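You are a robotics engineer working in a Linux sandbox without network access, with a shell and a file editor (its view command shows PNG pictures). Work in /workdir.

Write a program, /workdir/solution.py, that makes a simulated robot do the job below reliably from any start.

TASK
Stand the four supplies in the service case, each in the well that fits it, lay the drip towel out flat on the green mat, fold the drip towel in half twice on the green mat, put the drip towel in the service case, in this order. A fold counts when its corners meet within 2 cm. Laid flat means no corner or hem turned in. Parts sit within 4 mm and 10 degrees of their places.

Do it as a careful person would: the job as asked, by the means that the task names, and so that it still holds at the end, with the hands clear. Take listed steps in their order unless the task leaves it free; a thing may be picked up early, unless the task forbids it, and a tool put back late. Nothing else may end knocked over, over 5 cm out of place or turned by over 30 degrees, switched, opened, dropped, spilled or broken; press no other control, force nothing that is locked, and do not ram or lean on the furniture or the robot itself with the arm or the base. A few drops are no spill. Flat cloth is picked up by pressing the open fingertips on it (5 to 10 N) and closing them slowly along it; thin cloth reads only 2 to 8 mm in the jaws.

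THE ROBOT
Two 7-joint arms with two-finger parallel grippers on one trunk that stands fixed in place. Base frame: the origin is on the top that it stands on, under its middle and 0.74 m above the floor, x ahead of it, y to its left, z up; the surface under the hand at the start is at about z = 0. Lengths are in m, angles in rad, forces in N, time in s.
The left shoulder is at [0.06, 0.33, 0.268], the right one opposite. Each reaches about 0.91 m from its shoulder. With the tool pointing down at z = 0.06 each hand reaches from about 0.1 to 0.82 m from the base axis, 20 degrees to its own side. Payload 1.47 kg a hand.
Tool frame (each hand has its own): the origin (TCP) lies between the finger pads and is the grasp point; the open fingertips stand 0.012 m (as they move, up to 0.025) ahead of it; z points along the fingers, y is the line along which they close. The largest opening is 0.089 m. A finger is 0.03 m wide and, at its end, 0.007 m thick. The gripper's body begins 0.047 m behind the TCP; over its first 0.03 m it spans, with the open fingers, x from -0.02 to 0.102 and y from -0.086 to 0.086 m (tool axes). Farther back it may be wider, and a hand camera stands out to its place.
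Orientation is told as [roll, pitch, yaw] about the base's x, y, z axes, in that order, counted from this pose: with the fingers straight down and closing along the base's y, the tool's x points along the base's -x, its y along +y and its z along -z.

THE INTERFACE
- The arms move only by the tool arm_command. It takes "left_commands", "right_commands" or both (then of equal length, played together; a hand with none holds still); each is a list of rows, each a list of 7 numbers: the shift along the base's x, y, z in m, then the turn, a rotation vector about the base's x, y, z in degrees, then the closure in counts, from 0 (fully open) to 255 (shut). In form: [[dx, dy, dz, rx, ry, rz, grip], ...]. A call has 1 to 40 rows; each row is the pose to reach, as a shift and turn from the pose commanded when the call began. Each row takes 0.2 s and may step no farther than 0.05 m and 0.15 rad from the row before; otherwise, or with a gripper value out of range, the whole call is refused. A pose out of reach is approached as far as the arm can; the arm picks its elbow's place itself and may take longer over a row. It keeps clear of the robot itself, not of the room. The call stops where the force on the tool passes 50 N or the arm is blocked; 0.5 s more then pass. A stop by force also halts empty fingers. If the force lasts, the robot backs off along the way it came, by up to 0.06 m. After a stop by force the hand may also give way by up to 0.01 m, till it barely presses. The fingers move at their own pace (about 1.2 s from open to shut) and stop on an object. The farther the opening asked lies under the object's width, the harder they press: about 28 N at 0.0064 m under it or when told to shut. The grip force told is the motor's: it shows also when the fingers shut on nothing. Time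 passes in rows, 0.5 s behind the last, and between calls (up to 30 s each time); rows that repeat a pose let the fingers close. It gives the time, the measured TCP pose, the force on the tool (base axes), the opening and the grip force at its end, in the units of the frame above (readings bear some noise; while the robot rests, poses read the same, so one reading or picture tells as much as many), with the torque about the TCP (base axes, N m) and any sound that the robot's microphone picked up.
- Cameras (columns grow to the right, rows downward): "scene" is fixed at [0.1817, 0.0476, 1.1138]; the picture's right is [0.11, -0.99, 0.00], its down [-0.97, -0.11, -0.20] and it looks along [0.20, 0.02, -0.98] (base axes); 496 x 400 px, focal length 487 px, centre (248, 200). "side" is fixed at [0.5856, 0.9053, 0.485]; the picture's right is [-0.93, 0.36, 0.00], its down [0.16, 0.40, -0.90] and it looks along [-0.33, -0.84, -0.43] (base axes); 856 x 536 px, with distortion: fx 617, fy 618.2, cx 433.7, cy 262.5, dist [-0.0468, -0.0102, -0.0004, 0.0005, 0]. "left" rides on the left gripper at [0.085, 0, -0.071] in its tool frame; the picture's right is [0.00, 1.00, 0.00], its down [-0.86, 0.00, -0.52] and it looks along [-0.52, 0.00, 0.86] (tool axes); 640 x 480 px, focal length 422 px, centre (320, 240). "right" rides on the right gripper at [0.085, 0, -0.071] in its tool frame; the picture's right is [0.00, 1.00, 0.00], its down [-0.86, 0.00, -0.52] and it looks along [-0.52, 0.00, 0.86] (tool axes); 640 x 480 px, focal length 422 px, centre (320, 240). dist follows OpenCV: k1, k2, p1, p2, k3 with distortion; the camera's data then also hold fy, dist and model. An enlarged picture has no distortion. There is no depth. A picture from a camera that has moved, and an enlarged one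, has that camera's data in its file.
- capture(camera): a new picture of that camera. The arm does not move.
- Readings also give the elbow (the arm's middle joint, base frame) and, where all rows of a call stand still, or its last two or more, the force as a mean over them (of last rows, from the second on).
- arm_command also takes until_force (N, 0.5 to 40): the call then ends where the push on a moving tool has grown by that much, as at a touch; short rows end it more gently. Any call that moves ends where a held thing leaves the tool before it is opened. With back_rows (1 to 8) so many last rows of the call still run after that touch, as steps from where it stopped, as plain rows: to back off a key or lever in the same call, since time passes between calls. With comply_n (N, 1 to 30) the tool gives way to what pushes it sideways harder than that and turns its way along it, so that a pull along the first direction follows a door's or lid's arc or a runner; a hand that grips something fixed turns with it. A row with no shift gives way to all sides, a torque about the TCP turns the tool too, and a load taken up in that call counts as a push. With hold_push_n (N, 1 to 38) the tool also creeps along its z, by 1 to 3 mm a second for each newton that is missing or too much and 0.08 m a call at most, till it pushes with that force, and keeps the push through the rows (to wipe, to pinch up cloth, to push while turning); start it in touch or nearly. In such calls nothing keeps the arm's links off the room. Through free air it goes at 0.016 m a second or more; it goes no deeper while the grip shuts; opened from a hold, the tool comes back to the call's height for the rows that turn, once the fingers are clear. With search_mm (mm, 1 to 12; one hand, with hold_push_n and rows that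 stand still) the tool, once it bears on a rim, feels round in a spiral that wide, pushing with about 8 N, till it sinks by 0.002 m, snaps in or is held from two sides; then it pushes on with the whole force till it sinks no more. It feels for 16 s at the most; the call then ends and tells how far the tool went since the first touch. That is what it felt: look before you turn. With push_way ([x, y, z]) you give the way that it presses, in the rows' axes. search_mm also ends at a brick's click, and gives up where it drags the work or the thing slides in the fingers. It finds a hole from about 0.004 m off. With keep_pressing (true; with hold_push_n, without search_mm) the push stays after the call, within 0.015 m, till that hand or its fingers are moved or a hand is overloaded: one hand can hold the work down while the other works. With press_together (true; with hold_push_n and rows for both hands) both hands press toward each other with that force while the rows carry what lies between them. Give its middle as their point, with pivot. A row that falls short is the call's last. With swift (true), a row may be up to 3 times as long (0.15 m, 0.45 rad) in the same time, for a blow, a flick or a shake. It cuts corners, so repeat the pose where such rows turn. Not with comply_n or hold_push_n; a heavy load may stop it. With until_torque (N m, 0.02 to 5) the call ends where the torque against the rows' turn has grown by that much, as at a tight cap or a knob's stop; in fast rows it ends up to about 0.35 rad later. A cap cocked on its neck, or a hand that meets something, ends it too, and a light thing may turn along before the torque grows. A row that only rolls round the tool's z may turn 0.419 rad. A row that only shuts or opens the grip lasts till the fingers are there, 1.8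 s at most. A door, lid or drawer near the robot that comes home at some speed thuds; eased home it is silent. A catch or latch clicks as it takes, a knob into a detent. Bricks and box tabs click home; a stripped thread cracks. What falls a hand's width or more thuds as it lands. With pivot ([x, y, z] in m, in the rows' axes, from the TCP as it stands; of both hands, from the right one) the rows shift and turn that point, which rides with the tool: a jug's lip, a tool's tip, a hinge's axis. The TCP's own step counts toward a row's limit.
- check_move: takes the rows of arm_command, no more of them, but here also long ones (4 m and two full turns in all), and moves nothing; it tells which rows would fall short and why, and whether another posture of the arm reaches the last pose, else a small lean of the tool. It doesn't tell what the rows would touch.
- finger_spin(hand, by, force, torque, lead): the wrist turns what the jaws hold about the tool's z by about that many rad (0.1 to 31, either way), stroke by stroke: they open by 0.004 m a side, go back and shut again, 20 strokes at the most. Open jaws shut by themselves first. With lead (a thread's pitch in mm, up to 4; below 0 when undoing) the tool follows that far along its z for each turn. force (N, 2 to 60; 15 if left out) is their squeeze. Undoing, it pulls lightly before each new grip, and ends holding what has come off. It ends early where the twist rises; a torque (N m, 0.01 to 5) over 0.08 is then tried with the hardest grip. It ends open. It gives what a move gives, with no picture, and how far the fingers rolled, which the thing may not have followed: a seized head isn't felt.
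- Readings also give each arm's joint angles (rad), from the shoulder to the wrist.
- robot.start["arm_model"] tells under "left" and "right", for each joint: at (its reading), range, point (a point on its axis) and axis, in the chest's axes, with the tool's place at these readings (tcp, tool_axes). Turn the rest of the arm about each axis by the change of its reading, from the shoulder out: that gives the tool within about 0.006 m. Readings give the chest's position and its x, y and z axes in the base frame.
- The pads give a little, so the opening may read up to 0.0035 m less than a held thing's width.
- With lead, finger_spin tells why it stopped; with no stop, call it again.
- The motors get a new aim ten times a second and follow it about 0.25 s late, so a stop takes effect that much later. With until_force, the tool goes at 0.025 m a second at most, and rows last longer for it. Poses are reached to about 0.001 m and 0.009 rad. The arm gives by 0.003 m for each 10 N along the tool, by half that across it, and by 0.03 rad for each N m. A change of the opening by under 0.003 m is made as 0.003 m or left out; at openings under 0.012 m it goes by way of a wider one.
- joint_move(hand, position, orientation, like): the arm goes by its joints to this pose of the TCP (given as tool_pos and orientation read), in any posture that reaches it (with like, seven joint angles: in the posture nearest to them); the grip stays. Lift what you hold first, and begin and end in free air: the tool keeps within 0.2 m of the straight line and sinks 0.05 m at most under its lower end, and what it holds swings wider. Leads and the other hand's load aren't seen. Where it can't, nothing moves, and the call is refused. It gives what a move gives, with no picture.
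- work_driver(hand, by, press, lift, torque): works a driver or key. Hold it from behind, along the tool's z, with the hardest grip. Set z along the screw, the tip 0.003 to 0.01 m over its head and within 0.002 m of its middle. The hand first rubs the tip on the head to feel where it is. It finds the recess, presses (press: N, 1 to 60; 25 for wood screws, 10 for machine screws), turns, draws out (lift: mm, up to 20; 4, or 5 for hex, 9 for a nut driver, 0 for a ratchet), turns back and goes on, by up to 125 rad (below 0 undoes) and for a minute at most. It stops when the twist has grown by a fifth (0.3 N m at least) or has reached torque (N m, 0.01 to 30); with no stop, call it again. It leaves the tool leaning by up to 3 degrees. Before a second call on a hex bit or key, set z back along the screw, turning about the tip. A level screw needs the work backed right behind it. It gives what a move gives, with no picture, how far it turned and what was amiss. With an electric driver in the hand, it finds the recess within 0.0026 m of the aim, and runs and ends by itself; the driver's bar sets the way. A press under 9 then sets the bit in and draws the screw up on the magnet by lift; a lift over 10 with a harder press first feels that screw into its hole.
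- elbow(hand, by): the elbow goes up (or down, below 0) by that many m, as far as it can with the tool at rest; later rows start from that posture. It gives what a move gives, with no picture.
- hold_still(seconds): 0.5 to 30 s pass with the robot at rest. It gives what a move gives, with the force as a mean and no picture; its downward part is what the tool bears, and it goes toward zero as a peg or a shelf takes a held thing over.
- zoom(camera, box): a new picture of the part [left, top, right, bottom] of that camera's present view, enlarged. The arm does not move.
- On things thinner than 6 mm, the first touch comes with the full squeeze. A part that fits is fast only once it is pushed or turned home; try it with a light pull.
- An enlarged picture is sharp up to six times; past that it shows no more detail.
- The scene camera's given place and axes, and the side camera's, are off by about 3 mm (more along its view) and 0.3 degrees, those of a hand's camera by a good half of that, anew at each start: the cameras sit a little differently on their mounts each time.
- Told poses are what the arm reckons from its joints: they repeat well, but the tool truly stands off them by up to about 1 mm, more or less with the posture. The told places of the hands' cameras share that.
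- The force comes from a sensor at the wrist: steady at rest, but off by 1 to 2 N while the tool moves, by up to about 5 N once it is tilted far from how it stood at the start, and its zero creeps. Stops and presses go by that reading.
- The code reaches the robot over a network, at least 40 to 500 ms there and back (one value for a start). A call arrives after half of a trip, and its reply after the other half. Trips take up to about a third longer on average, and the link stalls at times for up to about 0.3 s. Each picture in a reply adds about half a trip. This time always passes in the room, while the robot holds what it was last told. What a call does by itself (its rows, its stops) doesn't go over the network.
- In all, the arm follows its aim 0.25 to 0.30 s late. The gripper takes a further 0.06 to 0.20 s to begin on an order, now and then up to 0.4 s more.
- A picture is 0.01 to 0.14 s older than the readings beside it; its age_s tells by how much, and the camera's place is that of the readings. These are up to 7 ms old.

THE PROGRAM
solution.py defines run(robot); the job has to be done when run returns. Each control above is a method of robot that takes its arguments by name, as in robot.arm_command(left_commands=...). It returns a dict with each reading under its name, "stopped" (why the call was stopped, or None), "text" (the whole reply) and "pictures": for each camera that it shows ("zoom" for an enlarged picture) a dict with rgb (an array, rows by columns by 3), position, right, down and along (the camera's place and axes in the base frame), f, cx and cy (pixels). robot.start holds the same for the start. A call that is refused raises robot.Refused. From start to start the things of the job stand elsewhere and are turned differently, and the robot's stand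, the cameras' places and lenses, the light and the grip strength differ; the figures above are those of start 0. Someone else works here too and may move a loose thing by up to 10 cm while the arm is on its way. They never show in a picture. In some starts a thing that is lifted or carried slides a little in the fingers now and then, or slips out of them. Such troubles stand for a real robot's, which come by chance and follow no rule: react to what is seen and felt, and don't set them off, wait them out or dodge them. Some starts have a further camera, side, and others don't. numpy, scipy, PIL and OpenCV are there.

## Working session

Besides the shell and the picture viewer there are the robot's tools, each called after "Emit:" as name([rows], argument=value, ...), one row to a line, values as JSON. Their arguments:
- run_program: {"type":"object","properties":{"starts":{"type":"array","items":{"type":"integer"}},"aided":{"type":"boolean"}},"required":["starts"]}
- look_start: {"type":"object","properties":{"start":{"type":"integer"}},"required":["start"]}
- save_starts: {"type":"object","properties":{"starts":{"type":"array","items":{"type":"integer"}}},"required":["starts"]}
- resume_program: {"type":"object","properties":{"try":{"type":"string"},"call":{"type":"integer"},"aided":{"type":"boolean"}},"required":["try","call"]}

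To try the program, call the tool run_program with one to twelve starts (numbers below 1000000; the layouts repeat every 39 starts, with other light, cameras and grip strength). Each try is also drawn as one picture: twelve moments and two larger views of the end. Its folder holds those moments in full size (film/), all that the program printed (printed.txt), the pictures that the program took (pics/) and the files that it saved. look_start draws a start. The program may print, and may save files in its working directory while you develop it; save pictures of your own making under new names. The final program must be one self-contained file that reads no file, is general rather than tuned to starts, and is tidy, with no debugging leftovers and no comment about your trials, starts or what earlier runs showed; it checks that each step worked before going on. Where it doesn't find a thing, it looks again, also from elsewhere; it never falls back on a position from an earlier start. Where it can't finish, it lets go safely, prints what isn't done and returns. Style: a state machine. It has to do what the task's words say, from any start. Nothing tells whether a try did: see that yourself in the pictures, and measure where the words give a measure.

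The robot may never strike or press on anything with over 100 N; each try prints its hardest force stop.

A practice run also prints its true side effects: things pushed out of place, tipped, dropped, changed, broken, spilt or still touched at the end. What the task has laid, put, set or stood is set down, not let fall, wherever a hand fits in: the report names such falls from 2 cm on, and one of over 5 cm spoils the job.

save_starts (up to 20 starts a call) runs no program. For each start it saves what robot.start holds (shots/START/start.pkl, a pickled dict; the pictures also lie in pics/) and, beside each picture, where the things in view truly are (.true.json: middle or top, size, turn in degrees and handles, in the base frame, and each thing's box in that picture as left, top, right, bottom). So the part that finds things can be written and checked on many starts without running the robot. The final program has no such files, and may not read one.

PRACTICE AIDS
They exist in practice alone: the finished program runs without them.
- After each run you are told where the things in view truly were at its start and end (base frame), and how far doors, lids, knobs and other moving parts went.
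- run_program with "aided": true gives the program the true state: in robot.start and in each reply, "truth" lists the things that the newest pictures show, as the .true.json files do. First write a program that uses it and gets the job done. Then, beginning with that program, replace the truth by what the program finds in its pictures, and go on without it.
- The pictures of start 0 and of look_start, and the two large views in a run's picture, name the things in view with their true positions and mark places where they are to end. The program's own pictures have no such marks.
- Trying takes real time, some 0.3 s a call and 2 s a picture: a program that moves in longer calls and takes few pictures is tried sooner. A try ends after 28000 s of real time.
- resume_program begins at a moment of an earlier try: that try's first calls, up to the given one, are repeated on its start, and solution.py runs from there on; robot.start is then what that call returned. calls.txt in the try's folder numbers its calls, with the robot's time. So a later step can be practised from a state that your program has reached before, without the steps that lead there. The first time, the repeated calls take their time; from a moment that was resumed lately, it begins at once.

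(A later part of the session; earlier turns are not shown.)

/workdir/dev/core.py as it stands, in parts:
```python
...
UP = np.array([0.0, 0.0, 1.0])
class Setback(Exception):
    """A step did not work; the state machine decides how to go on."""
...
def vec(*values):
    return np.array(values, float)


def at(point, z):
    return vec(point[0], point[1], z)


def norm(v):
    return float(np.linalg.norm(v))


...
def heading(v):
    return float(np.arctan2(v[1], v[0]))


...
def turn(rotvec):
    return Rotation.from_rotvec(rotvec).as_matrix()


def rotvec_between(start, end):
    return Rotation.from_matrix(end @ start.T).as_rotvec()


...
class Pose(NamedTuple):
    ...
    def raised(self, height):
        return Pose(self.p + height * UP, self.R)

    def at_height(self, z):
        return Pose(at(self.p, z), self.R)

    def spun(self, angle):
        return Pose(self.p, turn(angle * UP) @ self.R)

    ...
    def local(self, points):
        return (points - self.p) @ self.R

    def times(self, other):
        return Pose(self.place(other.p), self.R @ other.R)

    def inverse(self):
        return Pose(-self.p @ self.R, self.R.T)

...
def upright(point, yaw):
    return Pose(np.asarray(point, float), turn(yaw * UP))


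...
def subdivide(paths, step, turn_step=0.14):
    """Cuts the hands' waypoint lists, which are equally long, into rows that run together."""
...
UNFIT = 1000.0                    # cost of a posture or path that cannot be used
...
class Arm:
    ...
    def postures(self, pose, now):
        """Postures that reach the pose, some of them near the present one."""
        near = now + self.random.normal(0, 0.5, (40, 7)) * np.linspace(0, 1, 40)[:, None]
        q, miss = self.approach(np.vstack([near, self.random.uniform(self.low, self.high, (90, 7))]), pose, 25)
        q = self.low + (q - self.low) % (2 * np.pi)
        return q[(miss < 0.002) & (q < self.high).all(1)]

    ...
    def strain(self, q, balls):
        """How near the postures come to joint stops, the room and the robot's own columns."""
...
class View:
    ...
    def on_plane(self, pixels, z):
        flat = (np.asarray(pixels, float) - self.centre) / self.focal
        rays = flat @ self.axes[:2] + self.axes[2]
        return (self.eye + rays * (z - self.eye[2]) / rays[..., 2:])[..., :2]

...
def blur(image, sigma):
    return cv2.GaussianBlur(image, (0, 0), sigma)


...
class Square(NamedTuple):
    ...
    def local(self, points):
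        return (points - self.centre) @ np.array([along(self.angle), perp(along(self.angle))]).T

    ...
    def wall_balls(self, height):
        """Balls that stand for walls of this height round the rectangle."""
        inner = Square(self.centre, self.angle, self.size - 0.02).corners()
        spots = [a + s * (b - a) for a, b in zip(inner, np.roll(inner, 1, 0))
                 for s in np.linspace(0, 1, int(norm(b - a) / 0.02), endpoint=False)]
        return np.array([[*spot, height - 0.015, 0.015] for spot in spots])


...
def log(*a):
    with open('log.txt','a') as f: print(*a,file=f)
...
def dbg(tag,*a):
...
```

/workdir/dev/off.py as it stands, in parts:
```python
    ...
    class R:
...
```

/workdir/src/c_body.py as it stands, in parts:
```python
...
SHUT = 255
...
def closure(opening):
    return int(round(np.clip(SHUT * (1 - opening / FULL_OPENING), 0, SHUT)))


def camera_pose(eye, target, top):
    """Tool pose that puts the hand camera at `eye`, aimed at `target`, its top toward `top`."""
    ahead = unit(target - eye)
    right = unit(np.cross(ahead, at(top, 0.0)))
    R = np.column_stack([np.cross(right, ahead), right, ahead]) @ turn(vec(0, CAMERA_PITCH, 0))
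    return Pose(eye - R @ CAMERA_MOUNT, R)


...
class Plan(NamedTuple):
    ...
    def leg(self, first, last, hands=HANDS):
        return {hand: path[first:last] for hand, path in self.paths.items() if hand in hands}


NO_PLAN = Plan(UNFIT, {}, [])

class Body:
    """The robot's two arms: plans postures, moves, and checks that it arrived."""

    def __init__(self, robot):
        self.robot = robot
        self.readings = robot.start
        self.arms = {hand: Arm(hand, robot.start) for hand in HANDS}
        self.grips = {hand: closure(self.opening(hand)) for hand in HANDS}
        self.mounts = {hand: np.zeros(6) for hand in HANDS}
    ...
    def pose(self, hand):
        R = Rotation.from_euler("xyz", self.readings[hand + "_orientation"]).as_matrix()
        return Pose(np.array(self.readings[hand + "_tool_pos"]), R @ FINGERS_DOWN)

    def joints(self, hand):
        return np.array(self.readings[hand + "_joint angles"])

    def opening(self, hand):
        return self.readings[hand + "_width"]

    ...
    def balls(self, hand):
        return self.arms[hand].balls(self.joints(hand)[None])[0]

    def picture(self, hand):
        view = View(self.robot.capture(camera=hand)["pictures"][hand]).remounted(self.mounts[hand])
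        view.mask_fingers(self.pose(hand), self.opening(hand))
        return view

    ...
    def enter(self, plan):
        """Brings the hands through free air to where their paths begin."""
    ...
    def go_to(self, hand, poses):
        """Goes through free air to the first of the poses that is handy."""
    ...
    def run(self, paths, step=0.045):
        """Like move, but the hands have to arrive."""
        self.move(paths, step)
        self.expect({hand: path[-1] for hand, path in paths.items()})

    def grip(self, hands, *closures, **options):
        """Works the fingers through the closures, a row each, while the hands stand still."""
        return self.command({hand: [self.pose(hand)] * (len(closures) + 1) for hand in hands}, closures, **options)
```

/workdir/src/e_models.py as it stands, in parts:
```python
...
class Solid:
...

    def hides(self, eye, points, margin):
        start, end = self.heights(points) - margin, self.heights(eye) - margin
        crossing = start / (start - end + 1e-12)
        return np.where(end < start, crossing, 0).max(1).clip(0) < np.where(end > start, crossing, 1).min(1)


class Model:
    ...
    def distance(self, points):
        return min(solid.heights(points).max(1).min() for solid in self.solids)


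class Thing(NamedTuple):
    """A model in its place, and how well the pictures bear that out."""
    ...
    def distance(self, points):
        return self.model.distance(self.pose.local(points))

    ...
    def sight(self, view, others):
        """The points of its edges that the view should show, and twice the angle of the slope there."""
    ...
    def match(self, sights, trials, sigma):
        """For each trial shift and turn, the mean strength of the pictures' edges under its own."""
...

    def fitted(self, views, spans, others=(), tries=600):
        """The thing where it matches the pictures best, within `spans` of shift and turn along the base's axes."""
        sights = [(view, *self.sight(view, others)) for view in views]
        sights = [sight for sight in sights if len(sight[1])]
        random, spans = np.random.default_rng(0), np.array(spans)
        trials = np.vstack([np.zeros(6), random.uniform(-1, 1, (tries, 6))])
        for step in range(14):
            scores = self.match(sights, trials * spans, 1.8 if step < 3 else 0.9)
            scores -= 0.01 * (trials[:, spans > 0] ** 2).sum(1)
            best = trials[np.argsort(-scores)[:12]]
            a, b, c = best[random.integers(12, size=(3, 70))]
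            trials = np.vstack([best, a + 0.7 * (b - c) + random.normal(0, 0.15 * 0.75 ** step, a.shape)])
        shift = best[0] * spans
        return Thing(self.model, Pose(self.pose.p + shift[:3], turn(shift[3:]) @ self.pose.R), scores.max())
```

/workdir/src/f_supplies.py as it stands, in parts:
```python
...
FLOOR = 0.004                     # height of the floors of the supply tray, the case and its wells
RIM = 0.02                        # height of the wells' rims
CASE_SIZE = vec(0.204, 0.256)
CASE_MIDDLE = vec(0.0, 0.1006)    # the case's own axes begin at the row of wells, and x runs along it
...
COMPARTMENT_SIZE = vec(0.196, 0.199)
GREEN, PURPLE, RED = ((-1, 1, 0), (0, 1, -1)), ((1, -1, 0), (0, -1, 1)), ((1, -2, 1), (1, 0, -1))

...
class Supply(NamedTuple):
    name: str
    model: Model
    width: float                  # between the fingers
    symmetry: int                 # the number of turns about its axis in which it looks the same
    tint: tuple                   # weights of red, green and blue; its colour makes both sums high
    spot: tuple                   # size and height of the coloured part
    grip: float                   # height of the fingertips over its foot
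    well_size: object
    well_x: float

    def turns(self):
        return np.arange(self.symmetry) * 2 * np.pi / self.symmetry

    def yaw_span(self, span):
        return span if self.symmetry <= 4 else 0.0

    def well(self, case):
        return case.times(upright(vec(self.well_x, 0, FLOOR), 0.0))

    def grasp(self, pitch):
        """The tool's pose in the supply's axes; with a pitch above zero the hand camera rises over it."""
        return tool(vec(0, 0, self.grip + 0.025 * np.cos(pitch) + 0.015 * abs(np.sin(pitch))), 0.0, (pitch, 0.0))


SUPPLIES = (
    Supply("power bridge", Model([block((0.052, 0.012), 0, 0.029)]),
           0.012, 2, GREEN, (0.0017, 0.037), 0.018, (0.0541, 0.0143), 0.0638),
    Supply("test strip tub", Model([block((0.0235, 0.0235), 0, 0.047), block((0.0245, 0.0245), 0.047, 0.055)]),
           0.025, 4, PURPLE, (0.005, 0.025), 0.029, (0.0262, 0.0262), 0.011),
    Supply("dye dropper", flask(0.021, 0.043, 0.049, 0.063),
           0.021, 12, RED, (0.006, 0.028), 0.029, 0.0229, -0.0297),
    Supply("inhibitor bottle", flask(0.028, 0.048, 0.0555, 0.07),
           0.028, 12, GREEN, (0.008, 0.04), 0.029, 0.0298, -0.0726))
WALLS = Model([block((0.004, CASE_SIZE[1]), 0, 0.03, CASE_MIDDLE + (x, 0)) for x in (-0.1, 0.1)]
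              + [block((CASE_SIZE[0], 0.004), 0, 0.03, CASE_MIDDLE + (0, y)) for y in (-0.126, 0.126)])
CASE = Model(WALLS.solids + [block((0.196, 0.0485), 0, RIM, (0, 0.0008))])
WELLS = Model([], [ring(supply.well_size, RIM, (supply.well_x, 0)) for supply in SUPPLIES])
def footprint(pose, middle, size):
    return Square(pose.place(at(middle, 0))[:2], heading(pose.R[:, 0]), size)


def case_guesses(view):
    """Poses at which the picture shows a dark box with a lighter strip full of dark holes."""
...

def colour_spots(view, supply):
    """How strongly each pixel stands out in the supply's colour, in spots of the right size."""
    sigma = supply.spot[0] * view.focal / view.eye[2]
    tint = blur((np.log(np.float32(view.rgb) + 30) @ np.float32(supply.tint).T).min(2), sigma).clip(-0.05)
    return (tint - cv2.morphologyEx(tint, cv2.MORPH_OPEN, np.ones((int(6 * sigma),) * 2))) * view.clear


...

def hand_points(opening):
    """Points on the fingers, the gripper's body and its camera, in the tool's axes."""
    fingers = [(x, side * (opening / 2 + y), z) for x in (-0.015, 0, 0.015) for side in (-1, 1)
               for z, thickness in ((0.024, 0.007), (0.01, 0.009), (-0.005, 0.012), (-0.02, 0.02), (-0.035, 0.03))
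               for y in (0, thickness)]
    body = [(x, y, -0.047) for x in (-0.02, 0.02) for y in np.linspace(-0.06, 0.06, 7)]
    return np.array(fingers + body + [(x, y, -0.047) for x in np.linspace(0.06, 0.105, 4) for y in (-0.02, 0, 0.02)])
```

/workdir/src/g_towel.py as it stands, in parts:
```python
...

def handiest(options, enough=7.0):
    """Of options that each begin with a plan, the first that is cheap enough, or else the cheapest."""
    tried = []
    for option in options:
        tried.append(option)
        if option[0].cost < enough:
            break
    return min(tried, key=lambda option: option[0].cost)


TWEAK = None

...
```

```bash
cd /workdir; python3 - <<'E'
s=open('src/e_models.py').read()
a=s.index("    def fitted(self")
s=s[:a]+'''    def fitted(self, views, moves, others=()):
        """The thing where it matches the pictures best; each move is a shift and turn that it may take either way."""
        sights = [(view, *self.sight(view, others)) for view in views]
        sights = [sight for sight in sights if len(sight[1])]
        random, moves = np.random.default_rng(0), np.array(moves)
        trials = np.vstack([np.zeros(len(moves)), random.uniform(-1, 1, (300 * len(moves), len(moves)))])
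        for step in range(14):
            scores = self.match(sights, trials @ moves, 1.8 if step < 3 else 0.9) - 0.01 * (trials ** 2).sum(1)
            best = trials[np.argsort(-scores)[:12]]
            a, b, c = best[random.integers(12, size=(3, 70))]
            trials = np.vstack([best, a + 0.7 * (b - c) + random.normal(0, 0.15 * 0.75 ** step, a.shape)])
        move = best[0] @ moves
        return Thing(self.model, Pose(self.pose.p + move[:3], turn(move[3:]) @ self.pose.R), scores.max())


def slides(shift, spin=0.0):
    """The moves of a thing that stays on its floor."""
    return [move for move in np.diag([shift, shift, 0, 0, 0, spin]) if move.any()]


def best_of(things):
    return max(things, key=lambda thing: thing.score, default=Thing(None, None))
'''
s=s.replace('''    def hides(self, eye, points, margin):
        return self.model''','''    def balls(self, radius):
        spots = np.vstack([solid.spots[::12] for solid in self.model.solids])
        return np.column_stack([self.pose.place(spots), np.full(len(spots), radius)])

    def hides(self, eye, points, margin):
        return self.model''')
open('src/e_models.py','w').write(s)

s=open('src/f_supplies.py').read()
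s=s.replace('''    def yaw_span(self, span):
        return span if self.symmetry <= 4 else 0.0
''','''    def slides(self, shift, spin):
        return slides(shift, spin * (self.symmetry != ROUND))
''').replace("0.021, 12,","0.021, ROUND,").replace("0.028, 12,","0.028, ROUND,").replace("GREEN, PURPLE, RED =","ROUND = 12                        # turns at which a round thing may be taken\nGREEN, PURPLE, RED =")
a=s.index("def colour_spots"); b=s.index("def hand_points")
s=s[:a]+'''def fit_case(view, pose, shift, spin, others=()):
    return Thing(WELLS, pose).fitted([view], slides(shift, spin), [Thing(WALLS, pose), *others])


def colour_spots(view, supply, others):
    """Points at which the picture shows spots of the supply's colour, the clearest first."""
    size, height = supply.spot
    sigma = size * view.focal / view.eye[2]
    tint = blur((np.log(np.float32(view.rgb) + 30) @ np.float32(supply.tint).T).min(2), sigma).clip(-0.05)
    spots = (tint - cv2.morphologyEx(tint, cv2.MORPH_OPEN, np.ones((int(6 * sigma),) * 2))) * view.clear
    rows, columns = np.nonzero((spots == ndimage.maximum_filter(spots, 21)) & (spots > 0.07))
    order = np.argsort(-spots[rows, columns])
    points = [at(point, height) for point in view.on_plane(np.column_stack([columns, rows])[order], height)]
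    return [point for point in points if not any(other.hides(view.eye, point[None], 0.003)[0] for other in others)]


def find_supply(view, supply, last, others):
    """The supply where it was last seen, or else at a spot of its colour; it has no score if it is at neither."""
    if last:
        found = last.fitted([view], supply.slides(0.004, 0.05), others)
        if found.score > supply.least_score:
            return found
    yaws = [0.0] if supply.symmetry == ROUND else np.arange(0, 2 * np.pi / supply.symmetry, 0.3)
    for spot in colour_spots(view, supply, [other for other in others if other.model is not CASE])[:4]:
        found = best_of(Thing(supply.model, upright(at(spot, FLOOR), yaw)).fitted([view], supply.slides(0.013, 0.2), others)
                        for yaw in yaws).fitted([view], supply.slides(0.008, 0.05), others)
        if found.score > supply.least_score:
            return found
    return best_of([])


'''+s[b:]
s=s.replace('''    grip: float  ''','''    least_score: float            # its edges match at least this well where it truly is
    grip: float  ''')
s=s.replace("(0.0017, 0.037), 0.018","(0.0017, 0.04), 0.42, 0.018").replace("(0.005, 0.025), 0.029","(0.005, 0.029), 0.32, 0.029").replace("(0.006, 0.028), 0.029","(0.006, 0.032), 0.41, 0.029").replace("(0.008, 0.04), 0.029","(0.008, 0.044), 0.4, 0.029")
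s+='''

# ---------------------------------------------------------------- standing the supplies

PITCHES = (0.0, 0.25, -0.2, 0.5, 0.75)
APPROACH_ROOM = 0.016             # the jaws open this much wider than a supply to come down round it
RELEASE_ROOM = 0.008
CARRY_LOW, CARRY_HIGH = 0.038, 0.083      # a supply is lifted this far to clear the case, or the other supplies
ABOVE = 0.13


class SupplyWork:
    """Finds the case and the supplies, and stands them in their wells with the left hand."""

    def __init__(self, body):
        self.body = body
        self.case = None
        self.things = {}

    def others(self, supply):
        return [Thing(CASE, self.case)] + [thing for name, thing in self.things.items() if name != supply.name]

    def lookouts(self, mat):
        """Pictures of the table to the left of the mat, from one place after another."""
        for ahead, left, height in ((0.03, 0.37, 0.46), (0.13, 0.33, 0.36), (-0.04, 0.33, 0.38),
                                    (0.08, 0.22, 0.38), (0.08, 0.5, 0.38)):
            aim = mat.place(ahead, left)
            eye = at(aim + vec(max(0.0, 0.4 - aim[0]), -0.04), height)
            self.body.go_to("left", [camera_pose(eye, at(aim, 0), vec(x, y)) for y in (-1, 1) for x in (0, -0.5, 0.5)])
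            if self.body.opening("left") < 0.085:
                self.body.grip(["left"], 0)
            yield self.body.picture("left")

    def find_case(self, view):
        found = fit_case(view, self.case, 0.004, 0.03, self.things.values()) if self.case else best_of([])
        if found.score < 0.5:
            found = best_of(fit_case(view, guess, 0.008, 0.06, self.things.values()) for guess in case_guesses(view))
        dbg('case', found.pose.p, round(heading(found.pose.R[:, 0]), 3), round(found.score, 2))
        return found.pose if found.score > 0.45 else None

    def survey(self, mat):
        """Looks till it has seen the case and all supplies, or has looked everywhere."""
        case, things = None, {}
        for view in self.lookouts(mat):
            case = case or self.find_case(view)
            for supply in SUPPLIES[::-1]:
                if case and supply.name not in things:
                    found = find_supply(view, supply, self.things.get(supply.name), [Thing(CASE, case), *things.values()])
                    dbg('found', supply.name, found)
                    if found.score:
                        things[supply.name] = found
            if len(things) == len(SUPPLIES):
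                break
        if not case:
            raise Setback("the service case is not in view")
        self.case, self.things = case, things
        self.body.obstacles["case"] = footprint(case, CASE_MIDDLE, CASE_SIZE).wall_balls(0.03)
        self.body.obstacles["supplies"] = np.vstack([np.zeros((0, 4))] + [thing.balls(0.003) for thing in things.values()])

    def in_well(self, supply):
        thing = self.things.get(supply.name)
        return bool(thing) and norm(thing.pose.p - supply.well(self.case).p) < 0.004

    def clearance(self, supply, poses, points):
        cloud = np.vstack([pose.place(points) for pose in poses])
        return min(other.distance(cloud) for other in self.others(supply))

    def transfer_path(self, supply, grasp, pick, place):
        """Waypoints from over the supply to over its well; it is carried as low as it can be."""
        load = np.vstack([hand_points(supply.width), grasp.local(supply.model.solids[0].spots)])
        low = subdivide({"left": [pick.raised(CARRY_LOW), place.raised(CARRY_LOW)]}, 0.008, 0.1)["left"]
        lift = CARRY_LOW if self.clearance(supply, low, load) > 0.007 else CARRY_HIGH
        return [pick.raised(ABOVE), pick.raised(0.07), pick, pick.raised(lift),
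                place.raised(lift), place.raised(CARRY_LOW), place, place.raised(ABOVE)]

    def tool_poses(self, supply, pose, grasp, room):
        """The tool poses that hold the supply at this pose with the hand clear of other things, the easiest first."""
        arm, found = self.body.arms["left"], []
        for turned in supply.turns():
            held = pose.spun(turned).times(grasp)
            if self.clearance(supply, [held, held.raised(0.02)], hand_points(supply.width + room)) > 0.001:
                q = arm.postures(held, self.body.joints("left"))
                if len(q):
                    found.append((np.percentile(arm.strain(q, arm.balls(q)), 15), held))
        return sorted((option for option in found if option[0] < UNFIT), key=lambda option: option[0])

    def transfers(self, supply):
        """Plans by which to move the supply to its well, with their grasps."""
        standing, options = self.things[supply.name].pose, []
        for pitch in PITCHES:
            places = self.tool_poses(supply, supply.well(self.case), supply.grasp(pitch), RELEASE_ROOM)
            options += [(strain + 1.5 * pitch ** 2 - 0.1 * pitch, pitch, place) for strain, place in places[:2]]
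            if options and min(option[0] for option in options) < 0.1:
                break
        for _, pitch, place in sorted(options, key=lambda option: option[0]):
            grasp = supply.grasp(pitch)
            picks = sorted(self.tool_poses(supply, standing, grasp, APPROACH_ROOM + 0.004),
                           key=lambda option: option[0] + norm(rotvec_between(option[1].R, place.R)))
            paths = [self.transfer_path(supply, grasp, pick, place) for _, pick in picks[:3]]
            if paths:
                dbg('transfer option', pitch)
                yield self.body.plan({"left": paths}, bias=0.1), grasp
        yield NO_PLAN, None

    def in_hand(self, view, supply, grasp, slid=False):
        """The supply as the hand camera sees it between the fingers."""
        hand = self.body.pose("left")
        moves = slides(0.004) + slid * [np.r_[0.008 * UP, 0, 0, 0], np.r_[0, 0, 0, 0.2 * hand.R[:, 1]]]
        return Thing(supply.model, hand.times(grasp.inverse())).fitted([view], moves, self.others(supply))

    def pick(self, supply, plan, grasp):
        """Takes the supply after a last look at it; returns the grasp as it came out."""
        body, path = self.body, plan.paths["left"]
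        body.grips["left"] = closure(supply.width + APPROACH_ROOM)
        body.run({"left": [path[1]]}, 0.02)
        seen = Thing(supply.model, path[2].times(grasp.inverse()))
        seen = seen.fitted([body.picture("left")], supply.slides(0.007, 0.08), self.others(supply))
        dbg('close look', supply.name, seen)
        if seen.score < supply.least_score:
            raise Setback(f"the {supply.name} is no longer there")
        pick = seen.pose.times(grasp)
        if body.move({"left": [pick.raised(0.055), pick]}, 0.01, until_force=5.0):
            raise Setback(f"the hand met something on its way to the {supply.name}")
        body.grip(["left"], SHUT)
        if not -0.005 < body.opening("left") - supply.width < 0.003:
            raise Setback(f"the {supply.name} is not squarely in the fingers")
        held = self.in_hand(body.picture("left"), supply, grasp)
        dbg('held', supply.name, held, grasp)
        return held.pose.inverse().times(body.pose("left"))

    def aim(self, supply, grasp):
        """Sees the held supply and its well in one picture; returns the tool pose that seats it."""
        hand, view = self.body.pose("left"), self.body.picture("left")
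        held = self.in_hand(view, supply, grasp)
        slid = self.in_hand(view, supply, grasp, slid=True)
        dbg('aim', supply.name, held, slid, grasp)
        if slid.score > held.score + 0.04:
            held = slid
        case = fit_case(view, self.case, 0.005, 0.015, [held, *self.others(supply)[1:]])
        dbg('aim case', case, self.case)
        if case.score < 0.4:
            raise Setback("the service case is no longer there")
        goal = min((supply.well(case.pose).spun(turned) for turned in supply.turns()),
                   key=lambda pose: norm(rotvec_between(pose.R, held.pose.R)))
        return goal.times(held.pose.inverse().times(hand))

    def seat(self, goal):
        """Lowers the held supply into its well, feeling for it if it meets the rim; tells if it is down."""
        body = self.body
        body.run({"left": [goal.raised(RIM - FLOOR + 0.006)]}, 0.01)
        body.move({"left": [goal.raised(-0.006)]}, 0.0022, until_force=4.0)
        dbg('lowered', round(body.pose("left").p[2] - goal.p[2], 4))
        if body.pose("left").p[2] > goal.p[2] + 0.004:
            body.grip(["left"], SHUT, SHUT, hold_push_n=9.0, search_mm=4.0, push_way=[0, 0, -1])
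            dbg('searched', body.pose("left").p - goal.p)
        return body.pose("left").p[2] < goal.p[2] + 0.006

    def release(self, supply):
        self.body.grip(["left"], closure(supply.width + RELEASE_ROOM))
        hand = self.body.pose("left")
        self.body.run({"left": [hand.raised(0.045)]}, 0.015)
        self.body.run({"left": [hand.raised(ABOVE)]})

    def stand(self, supply):
        """Moves one supply to its well."""
        body = self.body
        plan, grasp = handiest(self.transfers(supply), 1.5)
        body.enter(plan)
        grasp, path = self.pick(supply, plan, grasp), plan.paths["left"]
        body.run({"left": [body.pose("left").at_height(path[3].p[2])]}, 0.02)
        body.run(plan.leg(4, 6), 0.025)
        for _ in range(3):
            if self.seat(self.aim(supply, grasp)):
                self.things[supply.name] = Thing(supply.model, body.pose("left").times(grasp.inverse()))
                return self.release(supply)
            body.run({"left": [body.pose("left").at_height(path[5].p[2])]}, 0.015)
        raise Setback(f"the {supply.name} does not go into its well")
'''
open('src/f_supplies.py','w').write(s)
s=open('src/g_towel.py').read()
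a=s.index("def handiest"); b=s.index("TWEAK = None")
h=s[a:b]; s=s[:a]+s[b:]
open('src/g_towel.py','w').write(s)
s=open('src/c_body.py').read()
s=s.replace("class Body:",h+"class Body:")
open('src/c_body.py','w').write(s)
E
cat dev/fake.py; cat dev/t5.py
```

```text
# kinematic fake robot for offline dry runs (pictures from a list of files)
from off import *
import copy
class Fake:
    class Refused(Exception): pass
    def __init__(s,S,read=None):
        s.start=pickle.load(open(f'/workdir/shots/{S}/start.pkl','rb')); s.arms={h:Arm(h,s.start) for h in HANDS}
        s.r={k:v for k,v in s.start.items() if k.startswith(('left_','right_'))}
        if read: s.r.update(read); s.start.update(read)
        s.r['stopped']=None; s.calls=0; s.t=0; s.verbose=False; s.held=0.003
    def setq(s,h,q):
        p,R,_,_=s.arms[h].forward(q[None]); s.r[h+'_joint angles']=q.tolist(); s.r[h+'_tool_pos']=p[0].tolist()
        s.r[h+'_orientation']=Rotation.from_matrix(R[0]@FINGERS_DOWN).as_euler('xyz').tolist()
    def pose(s,h): return Pose(np.array(s.r[h+'_tool_pos']),Rotation.from_euler('xyz',s.r[h+'_orientation']).as_matrix()@FINGERS_DOWN)
    def joint_move(s,hand,position,orientation,like):
        P=Pose(np.array(position),Rotation.from_euler('xyz',orientation).as_matrix()@FINGERS_DOWN)
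        q,m=s.arms[hand].approach(np.array(like)[None],P,5); s.setq(hand,q[0]); s.calls+=1; s.t+=3
        if s.verbose: print('  joint',hand,P.p,np.round(orientation,2))
        return dict(s.r)
    def arm_command(s,left_commands=None,right_commands=None,**k):
        for h,rows in (('left',left_commands),('right',right_commands)):
            if not rows: continue
            assert 1<=len(rows)<=40
            P=s.pose(h); q=np.array(s.r[h+'_joint angles'])[None]; prev=np.zeros(7); pR=np.eye(3)
            for row in np.array(rows,float):
                R=turn(np.radians(row[3:6]))
                assert norm(row[:3]-prev[:3])<=0.05 and norm(rotvec_between(pR,R))<=0.15,(row,prev)
                prev,pR=row,R; q,m=s.arms[h].approach(q,Pose(P.p+row[:3],R@P.R),3)
            s.setq(h,q[0]); s.r[h+'_width']=max(FULL_OPENING*(1-row[6]/255),s.held); n=len(rows)
            if s.verbose: print('  cmd',h,len(rows),s.pose(h).p,np.round(s.r[h+'_orientation'],2),row[6],k)
        s.calls+=1; s.t+=0.2*n+0.7
        return dict(s.r)
def diagnose(b):
    op=b.plan
    def plan(ch,held=(),bias=0.0):
        P=op(ch,held,bias)
        if P is NO_PLAN:
            offered={(h,i):p for h in ch for i,p in enumerate(ch[h])}; rows=subdivide(offered,0.06,0.2); found={h:[] for h in ch}
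            for (h,i),p in offered.items():
                rt=b.routes(h,rows[h,i],p,i,h in held); found[h]+=rt
                if not rt:
                    if h in held:
                        arm=b.arms[h]; q=b.joints(h)[None]
                        for k,pp in enumerate(rows[h,i]):
                            m,miss=arm.approach(q,pp,2); T=terms(arm,m); T['jerk']=penalty(0.7-np.abs(m-q).max(1),0.45); T['miss']=UNFIT*(miss>0.003); q=m
                            if sum(T.values())[0]>=UNFIT: print('    held',h,i,k,len(rows[h,i]),pp.p,{n:round(float(v[0]),1) for n,v in T.items() if v[0]>1}); break
                    else: print('    ',h,i,why(b,h,p),'crowd',round(b.crowding(np.array([r.p+HAND_BALLS[:,:3]@r.R.T for r in rows[h,i]]))))
            print('   found',{h:len(v) for h,v in found.items()})
            if len(found)==2 and all(found.values()):
                G=[(gap_between(a.balls,c.balls).min(),gap_between(a.balls,c.balls).argmin(),a.choice,c.choice) for a,c in itertools.product(*found.values())]
                print('   best gap',max(G),'n ok',sum(g[0]>0 for g in G))
                a,c=max(itertools.product(*found.values()),key=lambda t:gap_between(t[0].balls,t[1].balls).min()); k=max(G)[1]
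                D=np.linalg.norm(a.balls[k][:,None]-c.balls[k][None],axis=-1)-BALL_RADII[:,None]-BALL_RADII; print('   balls',np.unravel_index(D.argmin(),D.shape),len(a.balls))
        return P
    b.plan=plan
from fake import *
import sys
COST=[]
core.dbg=lambda t,*a:(COST.append(a[0]) if t=="enter" else print(t,*a) if t=="spread plan" and os.environ.get("D") else None)
def poly(pts):
    blob=np.zeros(MAP_SHAPE,np.uint8); cv2.fillPoly(blob,[((pts-MAP_CORNER)/MAP_CELL)[:,::-1].astype(np.int32)],1); return Shape(Outline(blob),lambda p:np.full(p.shape[:-1],0.002))
def sq(c,a,b_,ang): return poly(Square(c,ang,vec(a,b_)).corners())
core.calibrate=lambda l,m:({h:np.zeros(6) for h in HANDS},m)
for S in map(int,sys.argv[1:]):
    rng=np.random.default_rng(S)
    R=Fake(S); b=Body(R); w=TowelWork(b); R.verbose=bool(os.environ.get("V"))
    w.mat=true_mat(S); core.find_mat=lambda v:w.mat
    b.obstacles['case']=true_case(S).wall_balls(0.03); b.obstacles['scrap']=Square(w.mat.place(-0.16,-0.285),0,SCRAP_TRAY).wall_balls(0.025)
    tw=true0(S,'drip towel'); o=poly(np.array(tw[0]['corners'])[:,:2]) if tw else sq(w.mat.place(0.05,-0.3),0.2,0.13,0.2)
    b.picture=lambda h:None
    if os.environ.get('D'): diagnose(b)
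    out=[]
    def step(name,f):
        try:
            if name!='cal': w.watch(w.mat.place(0,-0.25) if name=='draw' else w.mat.centre)
            t0=time.time(); n=len(COST); r=f(); out.append(f"{name} {max(COST[n:]+[0]):.1f}/{time.time()-t0:.0f}s"+(' NONE' if r is None and name[:2]=='sp' else '')+(f' end{b.pose("right").p[:2]-w.mat.centre}' if name=='draw' else ''))
        except Setback as e: out.append(f'{name} FAIL {e}')
    step('cal',w.align_cameras)
    step('draw',lambda:w.draw_out(o))
    h=w.mat.place(-0.13,-0.1); d=along(0.42); n=perp(d)
    cone=poly(np.array([h,h+0.27*d-0.1*n,h+0.37*d,h+0.27*d+0.1*n])); cone.costs[(cone.points-h)@d<0.27]=9; cone.costs[(cone.points-h)@d>0.27]*=0.3
    step('spV',lambda:w.spread(cone,9))
    step('spread',lambda:w.spread(sq(w.mat.place(0.04,-0.03),.31,.31,rng.uniform(-0.6,0.6)),3))
    step('f1',lambda:w.fold_once(sq(w.mat.place(0.02,-0.02),.31,.31,rng.normal(0,0.05))))
    step('f2',lambda:w.fold_again(sq(w.mat.place(0.01,-0.02),.155,.31,rng.normal(0,0.04))))
    print(S,' | '.join(out),flush=True)
```

```bash
cd /workdir; ls; ls src dev; wc -l src/*.py; cat mk.sh
```

```text
__pycache__
dev
mk.sh
pics
runs
shots
solution.py
src
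start0
dev:
__pycache__
a.txt
an1.py
b.txt
core.py
exp1.py
exp10.py
exp11.py
exp12.py
exp13.py
exp14.py
exp15.py
exp16.py
exp17.py
exp18.py
exp2.py
exp3.py
exp4.py
exp5.py
exp6.py
exp7.py
exp8.py
exp9.py
fake.py
harness.py
hi.py
kin.py
lg.sh
lib0.py
lib1.py
lib7.py
m0.png
m1.png
mont.py
off.py
old2_e_towel.py
old3_e_towel.py
old_e_towel.py
ov.py
rim.py
st1.py
st2.py
st3.py
sum.sh
sup0.py
sup1.py
sup2.py
sup3.py
t.py
t2.py
t3.py
t4.py
t5.py
t6.py
t7.py
tab.py
variant.py
variants.json
xs.py

src:
a_geometry.py
b_arm.py
c_body.py
d_vision.py
e_models.py
f_supplies.py
g_towel.py
  123 src/a_geometry.py
  152 src/b_arm.py
  230 src/c_body.py
  326 src/d_vision.py
  123 src/e_models.py
  300 src/f_supplies.py
  396 src/g_towel.py
 1650 total
#!/bin/bash
# mk.sh EXP : dev build;  mk.sh : final build
cd /workdir
if [ -n "$1" ]; then cat src/[a-z]_*.py dev/harness.py dev/$1.py > solution.py
else cat src/[a-z]_*.py | grep -v '^\s*dbg(' > solution.py; fi
cat src/[a-z]_*.py dev/harness.py > dev/core.py
python3 -m py_compile solution.py && wc -l solution.py
```

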